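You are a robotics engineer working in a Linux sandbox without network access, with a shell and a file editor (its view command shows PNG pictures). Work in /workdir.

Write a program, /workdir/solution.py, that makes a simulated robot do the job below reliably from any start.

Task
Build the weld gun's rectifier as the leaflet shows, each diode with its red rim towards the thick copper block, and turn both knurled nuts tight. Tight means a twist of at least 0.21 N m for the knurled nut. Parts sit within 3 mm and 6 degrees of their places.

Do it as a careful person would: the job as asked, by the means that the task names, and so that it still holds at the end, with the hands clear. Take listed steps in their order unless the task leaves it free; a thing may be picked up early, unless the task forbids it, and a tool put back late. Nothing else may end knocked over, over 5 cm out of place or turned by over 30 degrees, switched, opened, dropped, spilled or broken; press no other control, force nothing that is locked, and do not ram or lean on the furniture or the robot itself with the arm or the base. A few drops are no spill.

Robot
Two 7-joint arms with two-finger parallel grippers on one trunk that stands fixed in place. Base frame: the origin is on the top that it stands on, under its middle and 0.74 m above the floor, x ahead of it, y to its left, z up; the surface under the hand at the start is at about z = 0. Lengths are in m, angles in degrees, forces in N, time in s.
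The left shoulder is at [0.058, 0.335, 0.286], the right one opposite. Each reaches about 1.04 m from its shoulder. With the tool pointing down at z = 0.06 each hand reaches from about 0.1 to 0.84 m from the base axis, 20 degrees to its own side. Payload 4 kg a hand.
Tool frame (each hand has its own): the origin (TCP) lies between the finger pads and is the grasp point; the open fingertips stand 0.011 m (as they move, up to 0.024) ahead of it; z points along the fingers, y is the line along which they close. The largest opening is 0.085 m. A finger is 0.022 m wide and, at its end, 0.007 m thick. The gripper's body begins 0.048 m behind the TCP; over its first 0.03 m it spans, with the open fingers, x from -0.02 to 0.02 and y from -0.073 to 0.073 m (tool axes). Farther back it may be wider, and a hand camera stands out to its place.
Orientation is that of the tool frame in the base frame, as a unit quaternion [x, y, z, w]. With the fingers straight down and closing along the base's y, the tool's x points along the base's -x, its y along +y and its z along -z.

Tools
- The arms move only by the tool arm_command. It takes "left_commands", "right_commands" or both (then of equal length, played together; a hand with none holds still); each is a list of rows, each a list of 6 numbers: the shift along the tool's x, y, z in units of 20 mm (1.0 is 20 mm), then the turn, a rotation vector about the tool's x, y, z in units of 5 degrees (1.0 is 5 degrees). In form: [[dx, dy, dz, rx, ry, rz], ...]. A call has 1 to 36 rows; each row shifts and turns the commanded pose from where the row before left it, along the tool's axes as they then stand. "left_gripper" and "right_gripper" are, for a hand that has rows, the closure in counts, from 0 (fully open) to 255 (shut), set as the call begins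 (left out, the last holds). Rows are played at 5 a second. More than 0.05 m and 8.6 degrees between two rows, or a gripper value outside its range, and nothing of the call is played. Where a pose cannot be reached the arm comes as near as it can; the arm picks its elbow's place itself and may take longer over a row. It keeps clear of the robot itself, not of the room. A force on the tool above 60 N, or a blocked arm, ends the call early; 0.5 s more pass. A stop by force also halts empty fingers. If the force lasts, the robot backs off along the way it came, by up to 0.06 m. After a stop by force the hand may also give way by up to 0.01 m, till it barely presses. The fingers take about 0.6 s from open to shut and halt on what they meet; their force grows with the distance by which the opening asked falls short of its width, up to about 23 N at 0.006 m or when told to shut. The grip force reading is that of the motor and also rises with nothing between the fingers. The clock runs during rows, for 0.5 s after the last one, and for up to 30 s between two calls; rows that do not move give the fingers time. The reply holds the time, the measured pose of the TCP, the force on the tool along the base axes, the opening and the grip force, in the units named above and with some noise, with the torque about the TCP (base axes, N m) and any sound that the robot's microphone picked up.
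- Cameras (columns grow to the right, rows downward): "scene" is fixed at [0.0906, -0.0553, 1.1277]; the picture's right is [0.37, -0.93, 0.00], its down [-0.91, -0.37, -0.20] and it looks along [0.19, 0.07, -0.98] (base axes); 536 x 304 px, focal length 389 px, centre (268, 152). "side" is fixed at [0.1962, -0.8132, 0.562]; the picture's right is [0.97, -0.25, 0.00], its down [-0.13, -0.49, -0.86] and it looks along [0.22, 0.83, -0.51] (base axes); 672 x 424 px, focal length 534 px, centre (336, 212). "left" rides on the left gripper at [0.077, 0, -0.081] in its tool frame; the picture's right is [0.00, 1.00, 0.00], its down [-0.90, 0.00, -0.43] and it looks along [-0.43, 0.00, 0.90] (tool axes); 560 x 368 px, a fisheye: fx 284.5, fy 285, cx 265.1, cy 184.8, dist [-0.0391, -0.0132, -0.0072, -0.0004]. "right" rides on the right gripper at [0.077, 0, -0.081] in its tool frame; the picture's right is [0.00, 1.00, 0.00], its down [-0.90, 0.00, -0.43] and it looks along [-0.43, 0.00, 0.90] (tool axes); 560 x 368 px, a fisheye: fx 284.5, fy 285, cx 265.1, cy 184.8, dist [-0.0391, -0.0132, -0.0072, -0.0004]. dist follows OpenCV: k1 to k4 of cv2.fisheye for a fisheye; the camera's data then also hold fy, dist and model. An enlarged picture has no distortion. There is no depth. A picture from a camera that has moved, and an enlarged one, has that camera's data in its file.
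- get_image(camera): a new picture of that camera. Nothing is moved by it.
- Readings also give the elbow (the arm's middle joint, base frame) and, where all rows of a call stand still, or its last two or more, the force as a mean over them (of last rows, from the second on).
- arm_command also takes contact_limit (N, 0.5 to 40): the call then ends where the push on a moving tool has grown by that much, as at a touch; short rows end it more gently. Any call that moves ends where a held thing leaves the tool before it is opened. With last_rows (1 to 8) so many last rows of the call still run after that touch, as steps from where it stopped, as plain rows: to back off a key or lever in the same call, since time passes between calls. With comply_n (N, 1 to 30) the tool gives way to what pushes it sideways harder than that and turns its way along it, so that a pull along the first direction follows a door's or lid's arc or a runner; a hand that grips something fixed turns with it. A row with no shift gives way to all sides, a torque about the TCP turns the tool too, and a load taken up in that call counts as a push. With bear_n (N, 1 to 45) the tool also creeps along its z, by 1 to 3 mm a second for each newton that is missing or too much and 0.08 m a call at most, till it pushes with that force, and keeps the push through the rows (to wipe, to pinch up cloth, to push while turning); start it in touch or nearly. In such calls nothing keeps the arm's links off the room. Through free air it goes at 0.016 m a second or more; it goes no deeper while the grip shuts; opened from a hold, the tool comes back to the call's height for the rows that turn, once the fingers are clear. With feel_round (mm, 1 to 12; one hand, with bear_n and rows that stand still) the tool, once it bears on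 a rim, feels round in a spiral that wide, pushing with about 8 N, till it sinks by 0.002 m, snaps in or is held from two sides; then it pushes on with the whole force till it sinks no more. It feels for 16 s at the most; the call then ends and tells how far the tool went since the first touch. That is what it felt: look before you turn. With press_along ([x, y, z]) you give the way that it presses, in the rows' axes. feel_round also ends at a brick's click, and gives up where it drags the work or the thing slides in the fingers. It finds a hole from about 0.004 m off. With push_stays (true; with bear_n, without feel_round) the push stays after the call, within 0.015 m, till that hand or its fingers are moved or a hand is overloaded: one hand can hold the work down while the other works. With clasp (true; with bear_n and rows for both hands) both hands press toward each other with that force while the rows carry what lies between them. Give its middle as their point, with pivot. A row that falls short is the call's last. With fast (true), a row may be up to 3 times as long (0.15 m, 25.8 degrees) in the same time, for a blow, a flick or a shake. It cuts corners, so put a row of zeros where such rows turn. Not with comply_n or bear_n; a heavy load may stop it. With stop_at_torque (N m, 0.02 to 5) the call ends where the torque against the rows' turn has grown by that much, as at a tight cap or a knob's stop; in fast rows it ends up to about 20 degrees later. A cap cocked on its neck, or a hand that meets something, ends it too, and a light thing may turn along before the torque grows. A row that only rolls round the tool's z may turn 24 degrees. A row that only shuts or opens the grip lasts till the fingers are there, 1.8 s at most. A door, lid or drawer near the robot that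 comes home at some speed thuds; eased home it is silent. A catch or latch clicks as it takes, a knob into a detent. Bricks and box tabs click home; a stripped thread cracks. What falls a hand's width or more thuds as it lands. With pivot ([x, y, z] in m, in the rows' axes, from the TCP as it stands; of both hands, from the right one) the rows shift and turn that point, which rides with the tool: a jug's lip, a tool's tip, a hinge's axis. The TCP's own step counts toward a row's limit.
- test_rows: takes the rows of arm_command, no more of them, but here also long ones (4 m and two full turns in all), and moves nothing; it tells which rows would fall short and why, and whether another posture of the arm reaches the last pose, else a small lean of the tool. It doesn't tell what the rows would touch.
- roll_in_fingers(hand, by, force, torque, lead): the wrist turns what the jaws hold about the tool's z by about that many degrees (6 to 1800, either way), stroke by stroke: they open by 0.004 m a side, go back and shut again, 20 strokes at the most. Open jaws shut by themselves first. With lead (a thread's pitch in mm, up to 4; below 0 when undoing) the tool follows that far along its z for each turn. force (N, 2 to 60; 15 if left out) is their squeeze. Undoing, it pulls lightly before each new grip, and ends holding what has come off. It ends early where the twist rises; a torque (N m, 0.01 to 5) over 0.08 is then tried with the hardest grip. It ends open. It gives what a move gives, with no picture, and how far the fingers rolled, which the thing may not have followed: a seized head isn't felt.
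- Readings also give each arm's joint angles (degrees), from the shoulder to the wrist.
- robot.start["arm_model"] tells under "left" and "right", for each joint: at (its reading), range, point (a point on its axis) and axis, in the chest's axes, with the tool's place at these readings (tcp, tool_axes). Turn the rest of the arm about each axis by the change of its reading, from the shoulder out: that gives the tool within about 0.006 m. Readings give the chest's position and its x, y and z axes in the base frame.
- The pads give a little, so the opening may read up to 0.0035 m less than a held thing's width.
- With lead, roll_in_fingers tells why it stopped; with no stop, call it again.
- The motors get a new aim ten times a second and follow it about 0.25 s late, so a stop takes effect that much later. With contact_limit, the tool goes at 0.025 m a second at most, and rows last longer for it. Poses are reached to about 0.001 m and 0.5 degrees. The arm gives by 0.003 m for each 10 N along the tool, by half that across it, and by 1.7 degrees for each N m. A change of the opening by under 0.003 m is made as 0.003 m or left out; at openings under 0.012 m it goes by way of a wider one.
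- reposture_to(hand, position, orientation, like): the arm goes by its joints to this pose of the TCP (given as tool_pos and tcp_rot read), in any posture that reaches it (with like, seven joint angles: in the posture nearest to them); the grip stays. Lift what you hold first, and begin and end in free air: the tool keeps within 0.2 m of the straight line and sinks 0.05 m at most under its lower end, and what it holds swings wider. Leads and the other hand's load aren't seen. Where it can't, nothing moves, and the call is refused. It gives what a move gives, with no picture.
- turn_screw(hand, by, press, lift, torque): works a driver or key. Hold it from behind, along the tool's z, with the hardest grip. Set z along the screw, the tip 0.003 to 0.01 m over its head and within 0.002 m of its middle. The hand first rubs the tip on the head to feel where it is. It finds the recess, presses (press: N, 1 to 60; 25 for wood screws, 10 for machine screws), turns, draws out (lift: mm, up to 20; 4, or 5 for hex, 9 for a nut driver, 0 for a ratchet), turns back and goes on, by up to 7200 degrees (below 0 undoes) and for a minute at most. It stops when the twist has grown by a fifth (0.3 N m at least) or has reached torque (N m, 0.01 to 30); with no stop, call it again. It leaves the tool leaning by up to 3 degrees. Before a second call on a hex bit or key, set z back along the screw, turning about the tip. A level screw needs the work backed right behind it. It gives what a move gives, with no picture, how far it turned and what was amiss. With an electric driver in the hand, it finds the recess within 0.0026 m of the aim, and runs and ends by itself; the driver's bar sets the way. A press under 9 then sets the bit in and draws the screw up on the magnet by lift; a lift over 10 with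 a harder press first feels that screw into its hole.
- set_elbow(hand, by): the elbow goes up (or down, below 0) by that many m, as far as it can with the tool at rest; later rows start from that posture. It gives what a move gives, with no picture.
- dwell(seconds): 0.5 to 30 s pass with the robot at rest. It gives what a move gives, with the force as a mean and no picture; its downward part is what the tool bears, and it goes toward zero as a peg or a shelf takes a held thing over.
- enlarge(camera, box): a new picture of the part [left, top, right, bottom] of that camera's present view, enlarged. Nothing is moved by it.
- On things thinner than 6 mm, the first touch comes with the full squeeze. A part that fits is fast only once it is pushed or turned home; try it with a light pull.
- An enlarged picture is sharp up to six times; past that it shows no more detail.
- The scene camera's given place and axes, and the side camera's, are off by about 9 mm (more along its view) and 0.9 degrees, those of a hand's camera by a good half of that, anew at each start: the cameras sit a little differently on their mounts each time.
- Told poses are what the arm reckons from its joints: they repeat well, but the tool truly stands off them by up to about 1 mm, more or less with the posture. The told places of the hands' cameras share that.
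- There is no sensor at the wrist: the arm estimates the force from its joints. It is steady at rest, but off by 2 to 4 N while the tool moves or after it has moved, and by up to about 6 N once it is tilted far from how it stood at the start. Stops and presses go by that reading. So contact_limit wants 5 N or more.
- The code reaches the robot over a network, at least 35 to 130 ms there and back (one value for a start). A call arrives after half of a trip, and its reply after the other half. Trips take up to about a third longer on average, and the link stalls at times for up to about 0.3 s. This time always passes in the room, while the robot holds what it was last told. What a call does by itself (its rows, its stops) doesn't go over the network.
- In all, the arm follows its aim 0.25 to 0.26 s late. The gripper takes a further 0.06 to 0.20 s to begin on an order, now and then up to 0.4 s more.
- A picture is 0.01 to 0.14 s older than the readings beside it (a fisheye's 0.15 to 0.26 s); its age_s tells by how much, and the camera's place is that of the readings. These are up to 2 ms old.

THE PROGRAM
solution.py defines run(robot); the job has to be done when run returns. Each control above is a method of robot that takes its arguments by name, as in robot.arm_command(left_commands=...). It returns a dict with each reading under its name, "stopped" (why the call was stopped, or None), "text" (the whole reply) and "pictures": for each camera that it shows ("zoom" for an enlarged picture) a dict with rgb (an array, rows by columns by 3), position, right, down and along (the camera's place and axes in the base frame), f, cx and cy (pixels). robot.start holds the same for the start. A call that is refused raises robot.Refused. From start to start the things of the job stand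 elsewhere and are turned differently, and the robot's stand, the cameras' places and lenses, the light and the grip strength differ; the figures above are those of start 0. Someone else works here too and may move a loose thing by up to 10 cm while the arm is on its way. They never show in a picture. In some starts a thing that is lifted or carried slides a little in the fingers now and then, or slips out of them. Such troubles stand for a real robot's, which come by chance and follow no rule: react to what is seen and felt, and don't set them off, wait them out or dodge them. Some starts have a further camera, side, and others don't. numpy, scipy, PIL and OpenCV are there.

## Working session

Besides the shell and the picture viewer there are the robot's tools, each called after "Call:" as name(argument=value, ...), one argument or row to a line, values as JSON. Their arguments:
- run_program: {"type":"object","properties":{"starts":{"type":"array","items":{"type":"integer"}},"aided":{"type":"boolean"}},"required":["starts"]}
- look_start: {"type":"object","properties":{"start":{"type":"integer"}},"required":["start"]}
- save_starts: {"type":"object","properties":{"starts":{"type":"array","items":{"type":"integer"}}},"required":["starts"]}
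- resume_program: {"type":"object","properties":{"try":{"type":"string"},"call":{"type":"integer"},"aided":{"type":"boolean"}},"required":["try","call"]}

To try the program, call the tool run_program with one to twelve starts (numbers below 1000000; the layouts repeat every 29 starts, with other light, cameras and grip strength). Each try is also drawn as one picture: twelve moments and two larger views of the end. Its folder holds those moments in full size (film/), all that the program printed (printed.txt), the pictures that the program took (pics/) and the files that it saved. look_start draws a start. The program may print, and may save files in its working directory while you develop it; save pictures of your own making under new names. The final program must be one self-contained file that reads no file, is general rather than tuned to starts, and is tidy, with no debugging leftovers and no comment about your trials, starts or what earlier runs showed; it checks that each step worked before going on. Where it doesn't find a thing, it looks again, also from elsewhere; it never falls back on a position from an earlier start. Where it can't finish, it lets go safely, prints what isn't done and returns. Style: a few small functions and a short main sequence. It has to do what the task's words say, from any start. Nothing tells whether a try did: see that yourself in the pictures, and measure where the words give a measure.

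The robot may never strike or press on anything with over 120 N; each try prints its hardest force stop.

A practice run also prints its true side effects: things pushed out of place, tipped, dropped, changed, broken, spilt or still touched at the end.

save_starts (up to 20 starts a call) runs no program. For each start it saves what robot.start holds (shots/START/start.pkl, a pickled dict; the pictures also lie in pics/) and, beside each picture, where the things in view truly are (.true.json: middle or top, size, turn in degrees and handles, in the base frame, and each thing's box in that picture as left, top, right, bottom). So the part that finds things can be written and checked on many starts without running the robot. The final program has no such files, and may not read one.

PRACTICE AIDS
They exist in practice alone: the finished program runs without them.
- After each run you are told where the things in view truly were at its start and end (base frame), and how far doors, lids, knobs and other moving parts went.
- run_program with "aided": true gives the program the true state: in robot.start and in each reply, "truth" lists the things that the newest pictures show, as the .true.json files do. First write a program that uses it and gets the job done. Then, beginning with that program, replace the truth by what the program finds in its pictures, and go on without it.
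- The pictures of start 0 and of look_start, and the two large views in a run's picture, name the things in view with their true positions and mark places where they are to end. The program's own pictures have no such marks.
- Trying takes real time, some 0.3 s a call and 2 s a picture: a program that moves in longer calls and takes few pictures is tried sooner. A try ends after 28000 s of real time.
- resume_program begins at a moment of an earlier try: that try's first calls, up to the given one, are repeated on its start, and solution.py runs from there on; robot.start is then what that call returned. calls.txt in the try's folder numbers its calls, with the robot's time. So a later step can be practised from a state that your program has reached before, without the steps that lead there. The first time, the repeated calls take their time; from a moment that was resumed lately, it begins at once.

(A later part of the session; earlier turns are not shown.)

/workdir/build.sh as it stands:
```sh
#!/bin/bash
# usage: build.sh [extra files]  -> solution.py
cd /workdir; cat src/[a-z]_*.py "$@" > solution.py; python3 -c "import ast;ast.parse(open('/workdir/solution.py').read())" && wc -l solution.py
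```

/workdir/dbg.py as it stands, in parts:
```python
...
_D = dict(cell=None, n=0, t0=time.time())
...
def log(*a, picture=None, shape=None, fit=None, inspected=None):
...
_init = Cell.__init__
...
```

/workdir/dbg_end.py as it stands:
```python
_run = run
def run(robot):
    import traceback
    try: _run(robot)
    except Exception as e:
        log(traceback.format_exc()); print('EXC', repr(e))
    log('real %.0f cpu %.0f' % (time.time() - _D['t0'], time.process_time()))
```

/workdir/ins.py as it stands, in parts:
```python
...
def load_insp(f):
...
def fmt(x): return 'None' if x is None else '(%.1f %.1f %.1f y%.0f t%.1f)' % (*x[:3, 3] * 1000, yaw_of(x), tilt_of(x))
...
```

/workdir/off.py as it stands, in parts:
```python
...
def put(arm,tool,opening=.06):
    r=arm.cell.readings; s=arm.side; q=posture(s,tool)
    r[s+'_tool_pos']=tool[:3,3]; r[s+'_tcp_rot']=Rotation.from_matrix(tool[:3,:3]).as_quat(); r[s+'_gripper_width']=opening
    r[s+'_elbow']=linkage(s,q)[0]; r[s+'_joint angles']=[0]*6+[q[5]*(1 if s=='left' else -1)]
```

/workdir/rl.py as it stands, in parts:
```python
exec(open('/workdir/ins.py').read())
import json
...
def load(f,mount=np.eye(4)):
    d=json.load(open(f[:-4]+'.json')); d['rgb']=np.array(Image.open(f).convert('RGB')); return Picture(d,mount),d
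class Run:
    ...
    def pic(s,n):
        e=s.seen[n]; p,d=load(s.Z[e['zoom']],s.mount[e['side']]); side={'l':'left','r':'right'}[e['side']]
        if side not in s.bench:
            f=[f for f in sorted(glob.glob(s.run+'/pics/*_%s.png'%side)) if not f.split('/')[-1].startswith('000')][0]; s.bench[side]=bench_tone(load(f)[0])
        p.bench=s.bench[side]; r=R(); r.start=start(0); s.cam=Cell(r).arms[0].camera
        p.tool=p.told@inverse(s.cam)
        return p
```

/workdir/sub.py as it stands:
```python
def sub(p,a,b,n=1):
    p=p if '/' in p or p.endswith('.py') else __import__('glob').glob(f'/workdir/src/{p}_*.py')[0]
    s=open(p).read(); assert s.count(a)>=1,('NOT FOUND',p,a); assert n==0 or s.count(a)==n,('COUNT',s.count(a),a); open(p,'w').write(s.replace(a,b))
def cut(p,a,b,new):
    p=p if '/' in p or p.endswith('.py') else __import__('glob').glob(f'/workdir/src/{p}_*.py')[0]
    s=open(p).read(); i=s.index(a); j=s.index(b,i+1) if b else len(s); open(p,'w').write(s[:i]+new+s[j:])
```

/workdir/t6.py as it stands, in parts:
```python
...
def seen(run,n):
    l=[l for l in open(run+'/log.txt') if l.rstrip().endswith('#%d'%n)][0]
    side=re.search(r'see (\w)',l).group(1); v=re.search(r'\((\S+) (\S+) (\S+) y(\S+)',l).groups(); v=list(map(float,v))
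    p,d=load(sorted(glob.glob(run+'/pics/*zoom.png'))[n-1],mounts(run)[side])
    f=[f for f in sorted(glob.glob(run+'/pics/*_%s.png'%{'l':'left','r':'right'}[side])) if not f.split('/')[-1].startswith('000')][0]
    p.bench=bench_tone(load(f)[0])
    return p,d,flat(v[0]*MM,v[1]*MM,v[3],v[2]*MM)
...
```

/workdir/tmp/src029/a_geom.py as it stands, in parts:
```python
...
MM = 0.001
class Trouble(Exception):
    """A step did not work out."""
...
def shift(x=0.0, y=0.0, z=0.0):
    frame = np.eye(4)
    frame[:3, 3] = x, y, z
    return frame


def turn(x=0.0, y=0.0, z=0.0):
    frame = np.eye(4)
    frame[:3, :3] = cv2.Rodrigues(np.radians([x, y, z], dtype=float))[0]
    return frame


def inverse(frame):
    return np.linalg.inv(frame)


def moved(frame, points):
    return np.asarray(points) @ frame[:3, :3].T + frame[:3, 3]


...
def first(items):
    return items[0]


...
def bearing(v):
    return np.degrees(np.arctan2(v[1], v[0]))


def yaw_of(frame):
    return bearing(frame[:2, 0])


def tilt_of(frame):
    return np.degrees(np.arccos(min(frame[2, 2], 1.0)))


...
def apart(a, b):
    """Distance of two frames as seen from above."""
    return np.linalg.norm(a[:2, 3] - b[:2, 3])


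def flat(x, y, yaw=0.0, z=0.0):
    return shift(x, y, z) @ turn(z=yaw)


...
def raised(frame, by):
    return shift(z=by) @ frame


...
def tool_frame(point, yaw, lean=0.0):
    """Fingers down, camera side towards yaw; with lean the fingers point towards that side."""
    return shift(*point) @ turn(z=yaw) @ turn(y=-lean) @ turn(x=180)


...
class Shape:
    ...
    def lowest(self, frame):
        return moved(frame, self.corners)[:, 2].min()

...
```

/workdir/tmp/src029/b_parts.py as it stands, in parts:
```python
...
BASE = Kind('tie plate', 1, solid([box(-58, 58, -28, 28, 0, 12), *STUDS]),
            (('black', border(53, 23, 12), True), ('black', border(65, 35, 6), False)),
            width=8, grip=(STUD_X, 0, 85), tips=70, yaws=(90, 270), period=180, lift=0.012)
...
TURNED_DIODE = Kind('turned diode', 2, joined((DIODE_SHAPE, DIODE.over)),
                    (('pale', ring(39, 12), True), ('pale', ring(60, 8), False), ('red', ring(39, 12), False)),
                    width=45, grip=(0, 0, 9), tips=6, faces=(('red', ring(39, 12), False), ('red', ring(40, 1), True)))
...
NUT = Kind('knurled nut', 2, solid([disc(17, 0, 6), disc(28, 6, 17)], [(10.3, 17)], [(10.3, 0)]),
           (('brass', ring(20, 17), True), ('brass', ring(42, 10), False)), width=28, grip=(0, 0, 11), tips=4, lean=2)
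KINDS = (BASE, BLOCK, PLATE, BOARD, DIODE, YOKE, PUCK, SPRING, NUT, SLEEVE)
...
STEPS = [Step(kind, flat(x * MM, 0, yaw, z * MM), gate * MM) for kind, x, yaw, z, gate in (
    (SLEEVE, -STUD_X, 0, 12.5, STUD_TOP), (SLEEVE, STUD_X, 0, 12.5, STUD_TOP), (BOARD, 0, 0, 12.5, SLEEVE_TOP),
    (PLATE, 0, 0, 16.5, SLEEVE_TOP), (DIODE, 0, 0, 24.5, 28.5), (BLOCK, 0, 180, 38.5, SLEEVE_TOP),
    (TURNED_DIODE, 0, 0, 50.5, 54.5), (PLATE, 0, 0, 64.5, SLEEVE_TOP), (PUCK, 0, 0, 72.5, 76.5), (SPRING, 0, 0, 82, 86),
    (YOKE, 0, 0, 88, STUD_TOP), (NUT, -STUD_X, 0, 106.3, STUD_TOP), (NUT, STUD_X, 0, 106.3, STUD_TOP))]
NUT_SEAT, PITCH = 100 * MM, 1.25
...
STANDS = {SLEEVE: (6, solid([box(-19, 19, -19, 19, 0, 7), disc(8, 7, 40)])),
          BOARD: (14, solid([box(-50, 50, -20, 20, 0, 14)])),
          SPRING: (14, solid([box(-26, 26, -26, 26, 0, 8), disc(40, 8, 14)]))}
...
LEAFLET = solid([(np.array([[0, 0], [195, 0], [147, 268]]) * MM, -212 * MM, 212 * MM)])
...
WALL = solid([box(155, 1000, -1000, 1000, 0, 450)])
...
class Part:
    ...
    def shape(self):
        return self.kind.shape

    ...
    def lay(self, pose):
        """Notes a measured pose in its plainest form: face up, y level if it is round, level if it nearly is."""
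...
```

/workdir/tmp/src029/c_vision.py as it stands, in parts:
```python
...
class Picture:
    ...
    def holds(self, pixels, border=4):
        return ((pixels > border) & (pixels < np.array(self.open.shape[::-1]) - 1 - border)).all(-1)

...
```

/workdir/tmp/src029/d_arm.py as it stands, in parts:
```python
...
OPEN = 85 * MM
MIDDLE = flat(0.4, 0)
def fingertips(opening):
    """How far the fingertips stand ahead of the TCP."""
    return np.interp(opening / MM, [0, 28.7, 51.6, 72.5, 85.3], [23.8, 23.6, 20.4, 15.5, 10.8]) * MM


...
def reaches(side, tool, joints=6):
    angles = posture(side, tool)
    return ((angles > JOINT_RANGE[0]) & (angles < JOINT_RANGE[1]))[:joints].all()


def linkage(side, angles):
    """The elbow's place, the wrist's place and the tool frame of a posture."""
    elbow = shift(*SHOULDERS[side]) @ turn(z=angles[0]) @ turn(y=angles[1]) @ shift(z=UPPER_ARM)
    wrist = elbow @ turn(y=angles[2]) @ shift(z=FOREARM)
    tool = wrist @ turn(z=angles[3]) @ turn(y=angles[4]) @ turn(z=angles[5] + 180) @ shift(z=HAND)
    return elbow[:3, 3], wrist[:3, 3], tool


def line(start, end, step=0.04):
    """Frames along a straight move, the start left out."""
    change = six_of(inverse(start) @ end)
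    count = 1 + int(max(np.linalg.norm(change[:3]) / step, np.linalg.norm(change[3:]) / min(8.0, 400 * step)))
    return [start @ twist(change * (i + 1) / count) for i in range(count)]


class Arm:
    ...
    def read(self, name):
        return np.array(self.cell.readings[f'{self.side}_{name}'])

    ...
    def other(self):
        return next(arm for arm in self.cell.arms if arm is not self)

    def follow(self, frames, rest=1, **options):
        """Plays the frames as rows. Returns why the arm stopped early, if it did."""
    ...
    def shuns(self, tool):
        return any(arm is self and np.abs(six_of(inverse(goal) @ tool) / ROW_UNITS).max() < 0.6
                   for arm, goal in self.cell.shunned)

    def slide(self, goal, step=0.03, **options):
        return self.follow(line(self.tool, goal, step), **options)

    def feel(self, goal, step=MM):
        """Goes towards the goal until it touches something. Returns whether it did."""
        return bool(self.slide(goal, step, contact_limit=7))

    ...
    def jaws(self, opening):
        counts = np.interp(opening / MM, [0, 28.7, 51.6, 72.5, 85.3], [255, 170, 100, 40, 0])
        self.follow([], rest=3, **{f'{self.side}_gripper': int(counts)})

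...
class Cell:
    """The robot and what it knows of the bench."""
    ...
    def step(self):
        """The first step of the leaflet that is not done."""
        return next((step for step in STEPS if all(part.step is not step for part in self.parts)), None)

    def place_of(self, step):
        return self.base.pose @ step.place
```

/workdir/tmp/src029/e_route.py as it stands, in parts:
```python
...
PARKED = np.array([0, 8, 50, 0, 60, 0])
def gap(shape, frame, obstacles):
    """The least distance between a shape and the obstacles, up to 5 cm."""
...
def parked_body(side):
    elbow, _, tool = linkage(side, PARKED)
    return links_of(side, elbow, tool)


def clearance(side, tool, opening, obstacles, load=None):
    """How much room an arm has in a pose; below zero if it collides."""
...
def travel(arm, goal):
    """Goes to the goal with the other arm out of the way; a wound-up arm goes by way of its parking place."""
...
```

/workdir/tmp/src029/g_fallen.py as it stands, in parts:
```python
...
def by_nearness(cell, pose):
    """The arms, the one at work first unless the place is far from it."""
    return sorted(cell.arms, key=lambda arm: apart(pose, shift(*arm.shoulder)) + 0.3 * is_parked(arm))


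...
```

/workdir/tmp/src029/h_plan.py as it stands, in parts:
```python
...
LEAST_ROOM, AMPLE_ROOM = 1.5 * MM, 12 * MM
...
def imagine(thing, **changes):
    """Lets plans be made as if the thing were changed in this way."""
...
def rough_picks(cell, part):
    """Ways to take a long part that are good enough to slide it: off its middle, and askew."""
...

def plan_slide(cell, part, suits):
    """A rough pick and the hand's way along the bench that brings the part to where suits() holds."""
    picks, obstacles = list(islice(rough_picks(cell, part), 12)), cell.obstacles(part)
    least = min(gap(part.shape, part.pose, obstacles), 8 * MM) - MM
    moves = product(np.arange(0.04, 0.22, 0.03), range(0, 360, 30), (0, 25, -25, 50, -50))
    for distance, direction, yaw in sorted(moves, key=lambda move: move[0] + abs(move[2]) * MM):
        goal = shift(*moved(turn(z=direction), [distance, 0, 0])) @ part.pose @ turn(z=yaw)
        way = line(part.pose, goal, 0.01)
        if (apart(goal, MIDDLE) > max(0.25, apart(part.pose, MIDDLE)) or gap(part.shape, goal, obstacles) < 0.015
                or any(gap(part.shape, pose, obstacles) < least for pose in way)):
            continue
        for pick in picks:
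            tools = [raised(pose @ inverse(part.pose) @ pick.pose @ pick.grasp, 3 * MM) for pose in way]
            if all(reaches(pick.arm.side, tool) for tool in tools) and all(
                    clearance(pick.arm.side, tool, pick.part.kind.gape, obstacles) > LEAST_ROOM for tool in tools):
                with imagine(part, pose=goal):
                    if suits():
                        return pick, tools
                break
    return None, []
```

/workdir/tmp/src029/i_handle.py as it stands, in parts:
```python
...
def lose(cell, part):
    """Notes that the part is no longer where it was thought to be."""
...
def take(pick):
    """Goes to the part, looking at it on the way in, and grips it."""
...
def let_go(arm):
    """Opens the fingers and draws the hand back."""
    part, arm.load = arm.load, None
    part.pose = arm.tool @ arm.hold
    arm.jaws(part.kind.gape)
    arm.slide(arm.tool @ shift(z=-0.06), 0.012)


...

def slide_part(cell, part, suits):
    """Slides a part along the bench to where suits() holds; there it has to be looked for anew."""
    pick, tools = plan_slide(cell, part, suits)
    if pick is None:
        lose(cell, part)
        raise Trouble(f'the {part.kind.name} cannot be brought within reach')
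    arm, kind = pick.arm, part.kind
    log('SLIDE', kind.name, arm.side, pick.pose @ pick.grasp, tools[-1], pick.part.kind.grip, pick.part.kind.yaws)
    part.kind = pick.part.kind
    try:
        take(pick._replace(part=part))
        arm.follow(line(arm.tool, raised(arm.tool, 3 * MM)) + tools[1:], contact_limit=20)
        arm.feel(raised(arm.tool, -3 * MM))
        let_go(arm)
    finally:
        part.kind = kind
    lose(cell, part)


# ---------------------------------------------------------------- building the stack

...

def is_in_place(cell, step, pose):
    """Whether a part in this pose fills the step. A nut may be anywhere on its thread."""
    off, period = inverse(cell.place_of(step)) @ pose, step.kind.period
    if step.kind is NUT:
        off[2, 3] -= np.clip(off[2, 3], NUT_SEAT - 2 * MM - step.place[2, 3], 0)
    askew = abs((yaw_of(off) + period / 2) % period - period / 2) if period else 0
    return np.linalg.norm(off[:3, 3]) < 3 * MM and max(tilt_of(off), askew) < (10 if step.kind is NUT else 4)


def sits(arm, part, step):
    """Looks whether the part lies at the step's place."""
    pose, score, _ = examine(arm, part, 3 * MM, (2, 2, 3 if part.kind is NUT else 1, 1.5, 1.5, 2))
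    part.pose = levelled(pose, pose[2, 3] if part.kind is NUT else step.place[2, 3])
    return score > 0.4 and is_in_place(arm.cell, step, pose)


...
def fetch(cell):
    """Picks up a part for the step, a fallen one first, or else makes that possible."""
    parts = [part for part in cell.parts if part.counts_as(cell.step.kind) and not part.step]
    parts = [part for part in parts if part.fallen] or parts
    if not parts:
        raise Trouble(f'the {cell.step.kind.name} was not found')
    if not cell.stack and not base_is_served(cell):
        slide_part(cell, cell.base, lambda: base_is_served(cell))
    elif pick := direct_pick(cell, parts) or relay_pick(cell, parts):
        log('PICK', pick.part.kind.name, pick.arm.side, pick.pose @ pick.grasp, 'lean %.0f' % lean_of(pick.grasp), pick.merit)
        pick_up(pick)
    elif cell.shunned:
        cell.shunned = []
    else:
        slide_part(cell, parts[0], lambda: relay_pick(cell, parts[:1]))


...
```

View /workdir/tmp/o.png

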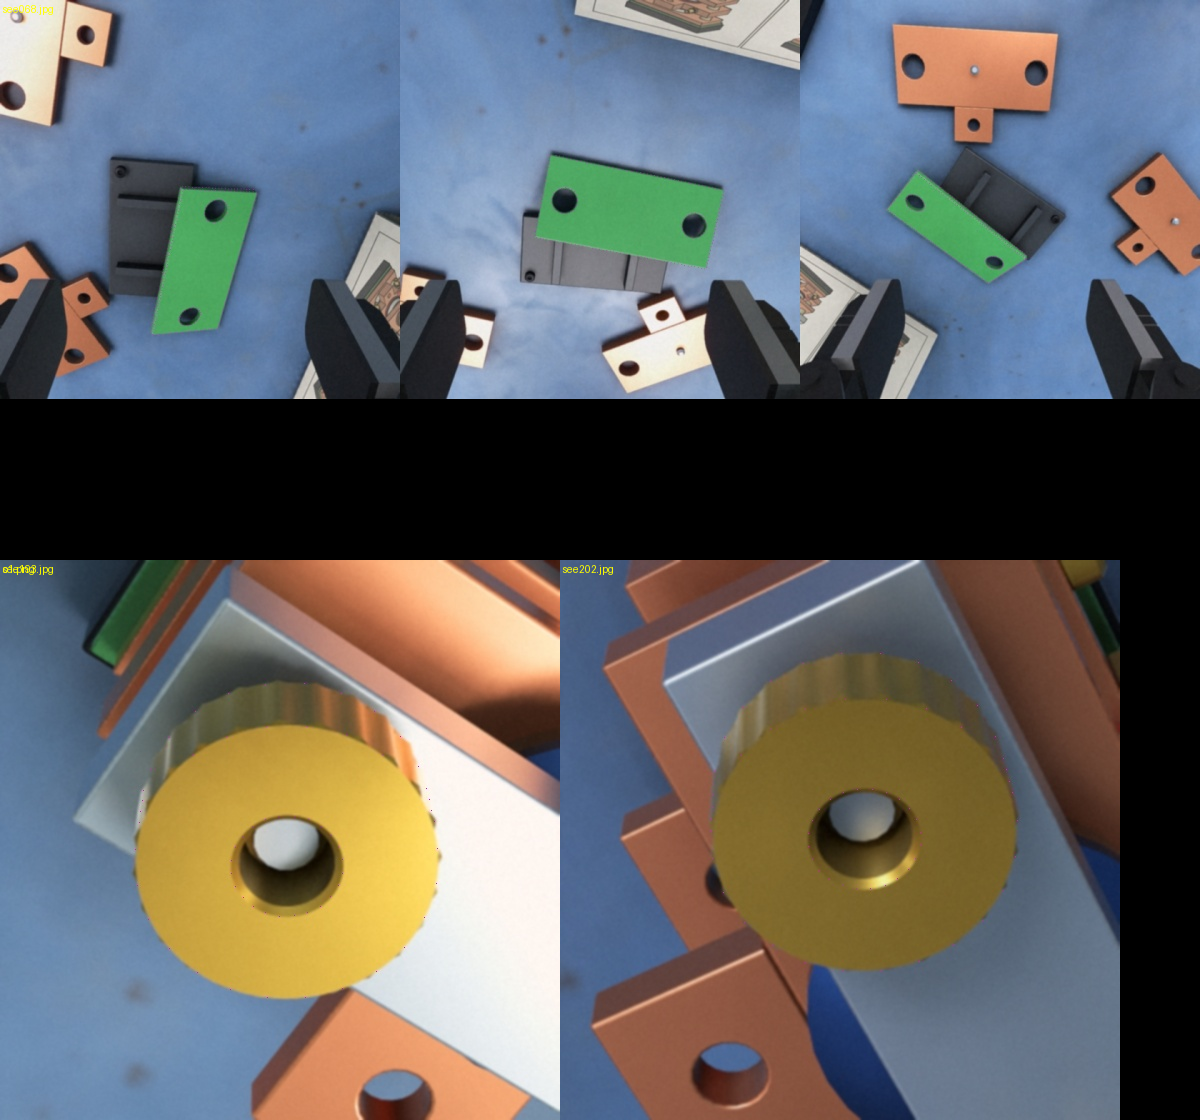

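```bash
cd /workdir && python3 - <<'E'
from sub import *
cut('h',"def plan_slide(",None,'''def ways_out(cell, part, yaws):
    """Ways for a part along the bench to a free place, the shortest first."""
    obstacles = cell.obstacles(part)
    least = min(gap(part.shape, part.pose, obstacles), 8 * MM) - MM
    moves = product(np.arange(0.04, 0.22, 0.03), range(0, 360, 30), yaws)
    for distance, direction, yaw in sorted(moves, key=lambda move: move[0] + abs(move[2]) * MM):
        goal = shift(*moved(turn(z=direction), [distance, 0, 0])) @ part.pose @ turn(z=yaw)
        way = line(part.pose, goal, 0.01)
        if (apart(goal, MIDDLE) <= max(0.25, apart(part.pose, MIDDLE)) and gap(part.shape, goal, obstacles) > 0.015
                and all(gap(part.shape, pose, obstacles) > least for pose in way)):
            yield way


def is_free(arm, tools, opening, obstacles):
    return all(reaches(arm.side, tool) for tool in tools) and all(
        clearance(arm.side, tool, opening, obstacles) > LEAST_ROOM for tool in tools)


def plan_slide(cell, part, suits):
    """A rough pick and the hand's way along the bench that brings the part to where suits() holds."""
    picks, obstacles = list(islice(rough_picks(cell, part), 12)), cell.obstacles(part)
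    for way in ways_out(cell, part, (0, 25, -25, 50, -50)) if picks else ():
        for pick in picks:
            tools = [raised(pose @ inverse(part.pose) @ pick.pose @ pick.grasp, 3 * MM) for pose in way]
            if is_free(pick.arm, tools, pick.part.kind.gape, obstacles):
                with imagine(part, pose=way[-1]):
                    if suits():
                        return pick, tools
                break
    return None


def plan_drag(cell, part):
    """An arm and its way with which the shut fingers, pressed on the part's top, drag it into the open."""
    middle, obstacles = moved(part.pose, part.shape.middle), cell.obstacles(part)
    for room, lean in product((0.035, 0.015), (0, 25, 50)):
        for way in ways_out(cell, part, [0]):
            end = raised(way[-1], -part.shape.lowest(way[-1]))
            for arm, roll in product(by_nearness(cell, part.pose), (0, 45, -45, 90, -90)):
                tool = tool_frame(middle, bearing(middle - arm.shoulder), lean) @ turn(z=roll) @ shift(z=-fingertips(0))
                tools = [pose @ inverse(part.pose) @ tool for pose in [part.pose, *way]]
                if (gap(part.shape, end, obstacles) > room and not arm.shuns(raised(tool, 0.06))
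                        and is_free(arm, [raised(tool, 0.06), *tools], 0, obstacles + parked_body(arm.other.side))):
                    return arm, tools
    return None
''')
cut('i',"def slide_part(","# ---------------------------------------------------------------- building",'''def slide_part(part, pick, tools):
    """Slides a part along the bench between the fingers."""
    arm, kind = pick.arm, part.kind
    log('SLIDE', kind.name, arm.side, pick.pose @ pick.grasp, tools[-1], pick.part.kind.grip, pick.part.kind.yaws)
    part.kind = pick.part.kind
    try:
        take(pick._replace(part=part))
        arm.follow(line(arm.tool, raised(arm.tool, 3 * MM)) + tools[1:], contact_limit=20)
        arm.feel(raised(arm.tool, -3 * MM))
        let_go(arm)
    finally:
        part.kind = kind


def drag_part(arm, tools):
    """Drags a part along the bench under the shut fingers."""
    log('DRAG', arm.side, tools[0], tools[-1])
    arm.jaws(0)
    travel(arm, raised(tools[0], 0.06))
    if arm.feel(tools[0], 2 * MM):
        arm.slide(shift(*(tools[-1] - tools[0])[:3, 3]) @ arm.tool, 4 * MM, bear_n=8)
    log(' dragged', arm.tool, arm.read('wrist_force'))
    arm.slide(raised(arm.tool, 0.06), 0.012)
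    arm.jaws(OPEN)


def bring_out(cell, part, suits):
    """Moves a part that cannot be used where it lies, if possible to where suits() holds; it is then sought anew."""
    if plan := plan_slide(cell, part, suits):
        slide_part(part, *plan)
    elif plan := part.kind is not BASE and plan_drag(cell, part):
        drag_part(*plan)
    lose(cell, part)
    if not plan:
        raise Trouble(f'the {part.kind.name} cannot be brought within reach')


''')
sub('i',"slide_part(cell, cell.base,","bring_out(cell, cell.base,")
sub('i',"slide_part(cell, parts[0],","bring_out(cell, parts[0],")
cut('i',"def is_in_place(","def sits(",'''def is_in_place(cell, step, pose):
    """Whether a part in this pose fills the step. A nut may be anywhere on its thread, and may have turned the work."""
    off, period = inverse(cell.place_of(step)) @ pose, step.kind.period
    if step.kind is NUT:
        return np.hypot(*off[:2, 3]) < 9 * MM and NUT_SEAT - 5 * MM < pose[2, 3] < 109.3 * MM and tilt_of(off) < 10
    askew = abs((yaw_of(off) + period / 2) % period - period / 2) if period else 0
    return np.linalg.norm(off[:3, 3]) < 3 * MM and max(tilt_of(off), askew) < 4


''')
E
cat > resume.py <<'E'
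# usage: resume.py RUN INSP -> writes dbg_res.py (state embedded)
exec(open('/workdir/rl.py').read())
import base64
r=Run(sys.argv[1]); d=pickle.load(open(r.run+'/insp%s.pkl'%sys.argv[2],'rb'))
for side in 'lr': r.pic(next(n for n,e in r.seen.items() if e['side']==side))
H={7:'SLEEVE'}
st=[]
for (pl,hu,ed),f in d['stands']:
    st.append((next(k.name for k,(h,s) in STANDS.items() if len(s.hulls)==len(hu) and np.allclose(s.hulls[0],hu[0])),f))
S=dict(parts=d['parts'],leaflet=d['fixed'][4][1],wall=d['fixed'][5][1],stands=st,mount=r.mount,bench=r.bench,point=d['point'])
open('dbg_res.py','w').write('''
import base64
_S = pickle.loads(base64.b64decode(%r))
_ALLK = {k.name: k for k in (*KINDS, TURNED_DIODE)}
def _i(s, r):
    st = dict(r.start); st['pictures'] = {c: r.get_image(camera=c)['pictures'][c] for c in ('left', 'right')}
    st.update({k: v for k, v in r.dwell(seconds=0.5).items() if k != 'pictures'}); r.start = st
    _D['cell'] = s; _init(s, r)
Cell.__init__ = _i
def prepare(cell):
    cell.fixed += [(LEAFLET, _S['leaflet']), (WALL, _S['wall'])]
    cell.parts = [Part(_ALLK[n], p, None if i is None else STEPS[i]) for n, p, i in _S['parts']]
    cell.stands = [(STANDS[_ALLK[n]][1], f) for n, f in _S['stands']]
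    for a in cell.arms: a.mount, a.bench = _S['mount'][a.side[0]], _S['bench'][a.side]
    cell.lost_at, cell.in_doubt = flat(*_S['point'][:2]), True
CAP = %s
'''%(base64.b64encode(pickle.dumps(S)),sys.argv[3]))
E
python3 resume.py 029_start153 066 560 && ./build.sh dbg.py dbg_end.py dbg_res.py; awk '$0 ~ /t=|^[0-9]/' runs/029_start153/calls.txt | grep -n "" | sed -n '1,3p'; grep -n " 28[0-9]\.[0-9]\| 27[89]\.[0-9]" runs/029_start153/calls.txt | cut -c1-140; cat > tmp/d1.py <<'E'
exec(open('/workdir/ins.py').read())
c,pics,kind,pt,pose=load_insp('runs/029_start153/insp066.pkl'); p=Part(kind,pose,fallen=True); p.lay(pose); c.parts.append(p)
for a in c.arms: put(a,linkage(a.side,PARKED)[2])
t=time.time(); print(plan_slide(c,p,lambda:True),time.time()-t); a,tools=plan_drag(c,p); print(a.side,fmt(tools[0]),fmt(tools[-1]),time.time()-t)
E
python3 tmp/d1.py
```

```text
2100 solution.py
1:1 1.6 s arm_command
2:2 3.2 s arm_command
3:3 10.0 s arm_command
162:162 278.1 s arm_command
163:163 280.1 s arm_command
164:164 281.7 s arm_command
165:165 283.0 s arm_command
166:166 286.7 s arm_command
167:167 286.8 s get_image
(Pick(merit=np.float64(0.003459864007757578), arm=<__main__.Arm object at 0x7fa655108c20>, part=Part(kind=Kind(name='insulating board', count=1, shape=<__main__.Shape object at 0x7fa6553cd220>, marks=(('green', array([[-0.052, -0.022,  0.004],
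       [-0.052,  0.022,  0.004],
       [-0.037, -0.022,  0.004],
       [-0.037,  0.022,  0.004],
       [-0.022, -0.022,  0.004],
       [-0.022,  0.022,  0.004],
       [-0.007, -0.022,  0.004],
       [-0.007,  0.022,  0.004],
       [ 0.007, -0.022,  0.004],
       [ 0.007,  0.022,  0.004],
       [ 0.022, -0.022,  0.004],
       [ 0.022,  0.022,  0.004],
       [ 0.037, -0.022,  0.004],
       [ 0.037,  0.022,  0.004],
       [ 0.052, -0.022,  0.004],
       [ 0.052,  0.022,  0.004],
       [-0.052, -0.013,  0.004],
       [-0.052, -0.004,  0.004],
       [-0.052,  0.004,  0.004],
       [-0.052,  0.013,  0.004],
       [ 0.052, -0.013,  0.004],
       [ 0.052, -0.004,  0.004],
       [ 0.052,  0.004,  0.004],
       [ 0.052,  0.013,  0.004]]), True), ('green', array([[-0.062, -0.032,  0.002],
       [-0.062,  0.032,  0.002],
       [-0.044, -0.032,  0.002],
       [-0.044,  0.032,  0.002],
       [-0.027, -0.032,  0.002],
       [-0.027,  0.032,  0.002],
       [-0.009, -0.032,  0.002],
       [-0.009,  0.032,  0.002],
       [ 0.009, -0.032,  0.002],
       [ 0.009,  0.032,  0.002],
       [ 0.027, -0.032,  0.002],
       [ 0.027,  0.032,  0.002],
       [ 0.044, -0.032,  0.002],
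       [ 0.044,  0.032,  0.002],
       [ 0.062, -0.032,  0.002],
       [ 0.062,  0.032,  0.002],
       [-0.062, -0.019,  0.002],
       [-0.062, -0.006,  0.002],
       [-0.062,  0.006,  0.002],
       [-0.062,  0.019,  0.002],
       [ 0.062, -0.019,  0.002],
       [ 0.062, -0.006,  0.002],
       [ 0.062,  0.006,  0.002],
       [ 0.062,  0.019,  0.002]]), False)), width=52, grip=(0, 0, 2), tips=-1, yaws=(30, 210), period=180, faces=(), signs=(), lean=20, lift=0.02, spare=35.0, pitches=(0, 65, 70, 180)), pose=array([[ 0.111, -0.932,  0.346,  0.416],
       [ 0.994,  0.104, -0.039,  0.331],
       [ 0.   ,  0.348,  0.937,  0.009],
       [ 0.   ,  0.   ,  0.   ,  1.   ]]), step=None, fallen=False, tight=False), pose=array([[-0.111,  0.932,  0.346,  0.416],
       [-0.994, -0.104, -0.039,  0.331],
       [-0.   , -0.348,  0.937,  0.009],
       [ 0.   ,  0.   ,  0.   ,  1.   ]]), grasp=array([[ 0.837,  0.5  ,  0.224, -0.002],
       [ 0.483, -0.866,  0.129, -0.001],
       [ 0.259,  0.   , -0.966,  0.021],
       [ 0.   ,  0.   ,  0.   ,  1.   ]])), [array([[ 0.446, -0.863, -0.238,  0.43 ],
       [-0.892, -0.406, -0.199,  0.329],
       [ 0.074,  0.301, -0.951,  0.033],
       [ 0.   ,  0.   ,  0.   ,  1.   ]]), array([[ 0.446, -0.863, -0.238,  0.437],
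       [-0.892, -0.406, -0.199,  0.325],
       [ 0.074,  0.301, -0.951,  0.033],
       [ 0.   ,  0.   ,  0.   ,  1.   ]]), array([[ 0.446, -0.863, -0.238,  0.443],
       [-0.892, -0.406, -0.199,  0.321],
       [ 0.074,  0.301, -0.951,  0.033],
       [ 0.   ,  0.   ,  0.   ,  1.   ]]), array([[ 0.446, -0.863, -0.238,  0.45 ],
       [-0.892, -0.406, -0.199,  0.317],
       [ 0.074,  0.301, -0.951,  0.033],
       [ 0.   ,  0.   ,  0.   ,  1.   ]]), array([[ 0.446, -0.863, -0.238,  0.457],
       [-0.892, -0.406, -0.199,  0.313],
       [ 0.074,  0.301, -0.951,  0.033],
       [ 0.   ,  0.   ,  0.   ,  1.   ]])]) 0.6116914749145508
left (416.9 331.2 34.7 y0 t180.0) (451.5 311.2 34.7 y0 t180.0) 0.8683788776397705
```

```bash
cd /workdir && ls && wc -l src/*.py && cat resume.py && cat dbg_res.py | head -30 | cut -c1-200
```

```text
base.py
build.sh
dbg.py
dbg_end.py
dbg_res.py
dims.py
dims2.py
dims3.py
dtest.py
e1.py
e2.py
e3.py
e4.py
e5.py
e6.py
ebase.py
final.py
ins.py
leaf.py
lg.sh
lib0.py
mont.py
off.py
pics
plotlay.py
resume.py
rl.py
runs
shots
solution.py
src
start0
stats.py
sub.py
t1.py
t2.py
t3.py
t4.py
t5.py
t6.py
tmp
tr.py
  198 src/a_geom.py
  184 src/b_parts.py
  203 src/c_vision.py
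  194 src/d_arm.py
  200 src/e_route.py
  240 src/f_find.py
  181 src/g_fallen.py
  204 src/h_plan.py
  424 src/i_handle.py
 2028 total
# usage: resume.py RUN INSP -> writes dbg_res.py (state embedded)
exec(open('/workdir/rl.py').read())
import base64
r=Run(sys.argv[1]); d=pickle.load(open(r.run+'/insp%s.pkl'%sys.argv[2],'rb'))
for side in 'lr': r.pic(next(n for n,e in r.seen.items() if e['side']==side))
H={7:'SLEEVE'}
st=[]
for (pl,hu,ed),f in d['stands']:
    st.append((next(k.name for k,(h,s) in STANDS.items() if len(s.hulls)==len(hu) and np.allclose(s.hulls[0],hu[0])),f))
S=dict(parts=d['parts'],leaflet=d['fixed'][4][1],wall=d['fixed'][5][1],stands=st,mount=r.mount,bench=r.bench,point=d['point'])
open('dbg_res.py','w').write('''
import base64
_S = pickle.loads(base64.b64decode(%r))
_ALLK = {k.name: k for k in (*KINDS, TURNED_DIODE)}
def _i(s, r):
    st = dict(r.start); st['pictures'] = {c: r.get_image(camera=c)['pictures'][c] for c in ('left', 'right')}
    st.update({k: v for k, v in r.dwell(seconds=0.5).items() if k != 'pictures'}); r.start = st
    _D['cell'] = s; _init(s, r)
Cell.__init__ = _i
def prepare(cell):
    cell.fixed += [(LEAFLET, _S['leaflet']), (WALL, _S['wall'])]
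    cell.parts = [Part(_ALLK[n], p, None if i is None else STEPS[i]) for n, p, i in _S['parts']]
    cell.stands = [(STANDS[_ALLK[n]][1], f) for n, f in _S['stands']]
    for a in cell.arms: a.mount, a.bench = _S['mount'][a.side[0]], _S['bench'][a.side]
    cell.lost_at, cell.in_doubt = flat(*_S['point'][:2]), True
CAP = %s
'''%(base64.b64encode(pickle.dumps(S)),sys.argv[3]))

import base64
_S = pickle.loads(base64.b64decode(b'gASVmg8AAAAAAAB9lCiMBXBhcnRzlF2UKIwJdGllIHBsYXRllIwWbnVtcHkuX2NvcmUubXVsdGlhcnJheZSMDF9yZWNvbnN0cnVjdJSTlIwFbnVtcHmUjAduZGFycmF5lJOUSwCFlEMBYpSHlFKUKEsBSwRLBIaUaAe
_ALLK = {k.name: k for k in (*KINDS, TURNED_DIODE)}
def _i(s, r):
    st = dict(r.start); st['pictures'] = {c: r.get_image(camera=c)['pictures'][c] for c in ('left', 'right')}
    st.update({k: v for k, v in r.dwell(seconds=0.5).items() if k != 'pictures'}); r.start = st
    _D['cell'] = s; _init(s, r)
Cell.__init__ = _i
def prepare(cell):
    cell.fixed += [(LEAFLET, _S['leaflet']), (WALL, _S['wall'])]
    cell.parts = [Part(_ALLK[n], p, None if i is None else STEPS[i]) for n, p, i in _S['parts']]
    cell.stands = [(STANDS[_ALLK[n]][1], f) for n, f in _S['stands']]
    for a in cell.arms: a.mount, a.bench = _S['mount'][a.side[0]], _S['bench'][a.side]
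    cell.lost_at, cell.in_doubt = flat(*_S['point'][:2]), True
CAP = 560
```

```bash
cd /workdir && cat src/h_plan.py
```

```text
# ---------------------------------------------------------------- choosing a hand and a grasp

PAD = dots(range(-11, 12), [0], range(-30, 1))
LEAST_ROOM, AMPLE_ROOM = 1.5 * MM, 12 * MM
LEANS = (0, 10, 20, 30, 47, 55, 66)
Pick = namedtuple('Pick', 'merit arm part pose grasp')


@contextmanager
def imagine(thing, **changes):
    """Lets plans be made as if the thing were changed in this way."""
    real = {name: getattr(thing, name) for name in changes}
    vars(thing).update(changes)
    try:
        yield
    finally:
        vars(thing).update(real)


def grasps(part, lean):
    """Tool frames in the part's own frame that put the middle of the pads on it, whichever side of it is up."""
    kind, grip = part.kind, np.multiply(part.kind.grip, MM)
    depth = min(grip[2] - kind.tips * MM, moved(part.pose, grip)[2] - 1.2 * MM)
    tilted = tool_frame([0, 0, 0], 0, lean)
    pad = moved(tilted @ shift(z=fingertips(kind.width * MM)), PAD)
    up = -depth - pad[:, 2].min()
    along = pad[pad[:, 2] + up < max(depth, 0) + 2 * MM, 0].mean()
    return [shift(*grip) @ turn(y=pitch) @ turn(z=yaw) @ shift(-along, 0, up) @ tilted
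            for pitch in ((0, 90, -90, 180) if tilt_of(part.pose) > 45 else (0,)) for yaw in kind.yaws]


def alike(kind, pose):
    """The poses in which a part looks the same."""
    faces = [pose, pose @ kind.over] if TURNED_OVER.get(kind) is kind and tilt_of(pose) > 75 else [pose]
    return [face @ turn(z=angle) for face in faces for angle in range(0, 360, kind.period or 15)]


def lift_of(cell, part):
    """How far the part has to rise to be free."""
    at_studs = part.kind is not BASE and gap(part.shape, part.pose, [(BASE.shape, cell.base.pose)]) < 4 * MM
    return OVER_STUDS - part.shape.lowest(part.pose) if at_studs else part.kind.lift


def merit(arm, part, tools):
    """The room that the opened hand has in these poses, less a little for a far-turned wrist; -1 out of reach."""
    if part.kind is NUT and tools[0][2, 3] > NUT_SEAT:
        tools = tools + [tools[0] @ turn(z=stroke) for stroke in (30, 60, 90)]
    if not all(reaches(arm.side, tool) and not arm.shuns(tool) for tool in tools):
        return -1.0
    room, obstacles = AMPLE_ROOM, arm.cell.obstacles(part) + parked_body(arm.other.side)
    for tool in [*tools, overhead(arm.side, tools[0], HEADROOM + 0.03)]:
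        room = -1.0 if tool is None or room < 0 else min(room, clearance(arm.side, tool, part.kind.gape, obstacles))
    return room * (1 - abs(posture(arm.side, tools[0])[5]) / 600 - abs(tools[0][2, 1]) / 2)


def best_pick(arm, part, grasp):
    """Of the poses in which the part looks the same, the one for which this grasp works best."""
    def rate(tool):
        return merit(arm, part, [tool, raised(tool, lift), tool @ shift(z=-0.08)])
    lift = lift_of(arm.cell, part)
    return max((Pick(rate(pose @ grasp), arm, part, pose, grasp) for pose in alike(part.kind, part.pose)), key=first)


def best_place(arm, part, grasp, place):
    """The same for putting it down: the merit and the pose."""
    def rate(tool):
        return merit(arm, part, [raised(tool, 4 * MM), raised(tool, lift), tool @ shift(z=-0.08)])
    lift = OVER_STUDS - place[2, 3] if place[2, 3] else 0.03
    return max(((rate(pose @ grasp), pose) for pose in alike(part.kind, place)), key=first)


def choose_pick(cell, parts, usable, then):
    """The least leaning way to take one of the parts with a usable grasp, for which then(pick) tells a merit too."""
    for lean in LEANS:
        picks = [best_pick(arm, part, grasp) for part in parts for arm in cell.arms
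                 for side in {lean, -lean} for grasp in grasps(part, side) if usable(part, grasp)]
        rated = [(pick.merit + after - 2 * MM * is_parked(pick.arm), pick) for pick in picks
                 if pick.merit > LEAST_ROOM and (after := then(pick)) > LEAST_ROOM]
        if rated:
            return max(rated, key=first)[1]
    return None


def base_is_served(cell):
    """Whether for each step one hand has room at the tie plate, pointing straight down."""
    def serves(arm, part):
        return any(best_place(arm, part, grasp, part.pose)[0] > LEAST_ROOM for grasp in grasps(part, 0))

    with imagine(cell, parts=[cell.base]):
        return all(any(serves(arm, Part(step.kind, cell.place_of(step))) for arm in cell.arms) for step in STEPS)


def direct_pick(cell, parts):
    """A pick that takes one of the parts straight to its place."""
    kind, place = cell.step.kind, cell.place_of(cell.step)
    return choose_pick(cell, parts, lambda part, grasp: part.kind is kind and abs(lean_of(grasp)) < kind.lean,
                       lambda pick: best_place(pick.arm, pick.part, pick.grasp, place)[0])


def free_spots(cell, part):
    """Places on the bench with room for the part, from the middle between the arms outwards."""
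    spots = [shift(*p) for p in dots(range(200, 621, 40), range(-280, 281, 40), [0])]
    obstacles = cell.obstacles(part)
    for spot in sorted(spots, key=lambda spot: 3 * apart(spot, MIDDLE) + 2 * apart(spot, part.pose)):
        for yaw in range(0, max(part.kind.period, 1), 45):
            if gap(part.shape, spot @ turn(z=yaw), obstacles) > 0.025:
                yield spot @ turn(z=yaw)


def attitude(part, grasp, wanted, pitch):
    """The part's frame when it stands tipped by that much from lying as the wanted kind, if the hand can lean so."""
    for side in (1, -1):
        edge = shift(side * part.shape.corners[:, 0].max() * (pitch < 90))
        frame = edge @ turn(y=side * pitch) @ inverse(edge) @ (np.eye(4) if part.kind is wanted else wanted.over)
        if -51 < lean_of(frame @ grasp) < 70:
            return raised(frame, -part.shape.lowest(frame))
    return None


def resting_place(arm, part, grasp, pitch):
    """On a free spot from which it can go on: the part's frame as it is set down, and the part as it comes to rest."""
    cell, wanted = arm.cell, arm.cell.step.kind
    frame = attitude(part, grasp, wanted, pitch)
    for spot in islice(free_spots(cell, part), 0 if frame is None else 90):
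        room, spot = best_place(arm, part, frame @ grasp, spot)
        rest = Part(wanted, spot) if pitch < 90 else Part(part.kind, spot @ frame)
        if room > AMPLE_ROOM / 2 and gap(rest.shape, rest.pose, cell.obstacles(part)) > (0.02 if pitch < 90 else 0.04):
            with imagine(part, kind=rest.kind, pose=rest.pose):
                if pitch == 180 or direct_pick(cell, [part]):
                    return spot @ frame, rest
    return None


def relay_pick(cell, parts):
    """A pick that brings one of the parts nearer, or the right way up, by way of a spot on the bench."""
    wanted = cell.step.kind
    for pitch in wanted.pitches:
        if pick := choose_pick(cell, parts, lambda part, grasp: attitude(part, grasp, wanted, pitch) is not None,
                               lambda p: AMPLE_ROOM * bool(resting_place(p.arm, p.part, p.grasp, pitch))):
            return pick
    return None


def rough_picks(cell, part):
    """Ways to take a long part that are good enough to slide it: off its middle, and askew."""
    kinds, width = [part.kind], part.kind.width - 2 * part.kind.grip[1]
    if part.kind.period and part.kind is not BASE:
        kinds = [replace(part.kind, width=width, grip=(x, 0, part.kind.grip[2]), yaws=(skew, 180 + skew),
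                         spare=14 + 0.7 * abs(skew))
                 for skew in (0, 15, -15, 30, -30) for x in (0, 30, -30, 47, -47)]
    for kind in kinds:
        handle = Part(kind, part.pose) if kind is not part.kind else part
        picks = [best_pick(arm, handle, grasp) for lean in (0, 15, 30, 45, 55, -15, -30) for arm in cell.arms
                 for grasp in grasps(handle, lean)]
        yield from (pick for pick in picks if pick.merit > 2 * LEAST_ROOM)


def ways_out(cell, part, yaws):
    """Ways for a part along the bench to a free place, the shortest first."""
    obstacles = cell.obstacles(part)
    least = min(gap(part.shape, part.pose, obstacles), 8 * MM) - MM
    moves = product(np.arange(0.04, 0.22, 0.03), range(0, 360, 30), yaws)
    for distance, direction, yaw in sorted(moves, key=lambda move: move[0] + abs(move[2]) * MM):
        goal = shift(*moved(turn(z=direction), [distance, 0, 0])) @ part.pose @ turn(z=yaw)
        way = line(part.pose, goal, 0.01)
        if (apart(goal, MIDDLE) <= max(0.25, apart(part.pose, MIDDLE)) and gap(part.shape, goal, obstacles) > 0.015
                and all(gap(part.shape, pose, obstacles) > least for pose in way)):
            yield way


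def is_free(arm, tools, opening, obstacles):
    return all(reaches(arm.side, tool) for tool in tools) and all(
        clearance(arm.side, tool, opening, obstacles) > LEAST_ROOM for tool in tools)


def plan_slide(cell, part, suits):
    """A rough pick and the hand's way along the bench that brings the part to where suits() holds."""
    picks, obstacles = list(islice(rough_picks(cell, part), 12)), cell.obstacles(part)
    for way in ways_out(cell, part, (0, 25, -25, 50, -50)) if picks else ():
        for pick in picks:
            tools = [raised(pose @ inverse(part.pose) @ pick.pose @ pick.grasp, 3 * MM) for pose in way]
            if is_free(pick.arm, tools, pick.part.kind.gape, obstacles):
                with imagine(part, pose=way[-1]):
                    if suits():
                        return pick, tools
                break
    return None


def plan_drag(cell, part):
    """An arm and its way with which the shut fingers, pressed on the part's top, drag it into the open."""
    middle, obstacles = moved(part.pose, part.shape.middle), cell.obstacles(part)
    for room, lean in product((0.035, 0.015), (0, 25, 50)):
        for way in ways_out(cell, part, [0]):
            end = raised(way[-1], -part.shape.lowest(way[-1]))
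            for arm, roll in product(by_nearness(cell, part.pose), (0, 45, -45, 90, -90)):
                tool = tool_frame(middle, bearing(middle - arm.shoulder), lean) @ turn(z=roll) @ shift(z=-fingertips(0))
                tools = [pose @ inverse(part.pose) @ tool for pose in [part.pose, *way]]
                if (gap(part.shape, end, obstacles) > room and not arm.shuns(raised(tool, 0.06))
                        and is_free(arm, [raised(tool, 0.06), *tools], 0, obstacles + parked_body(arm.other.side))):
                    return arm, tools
    return None
```

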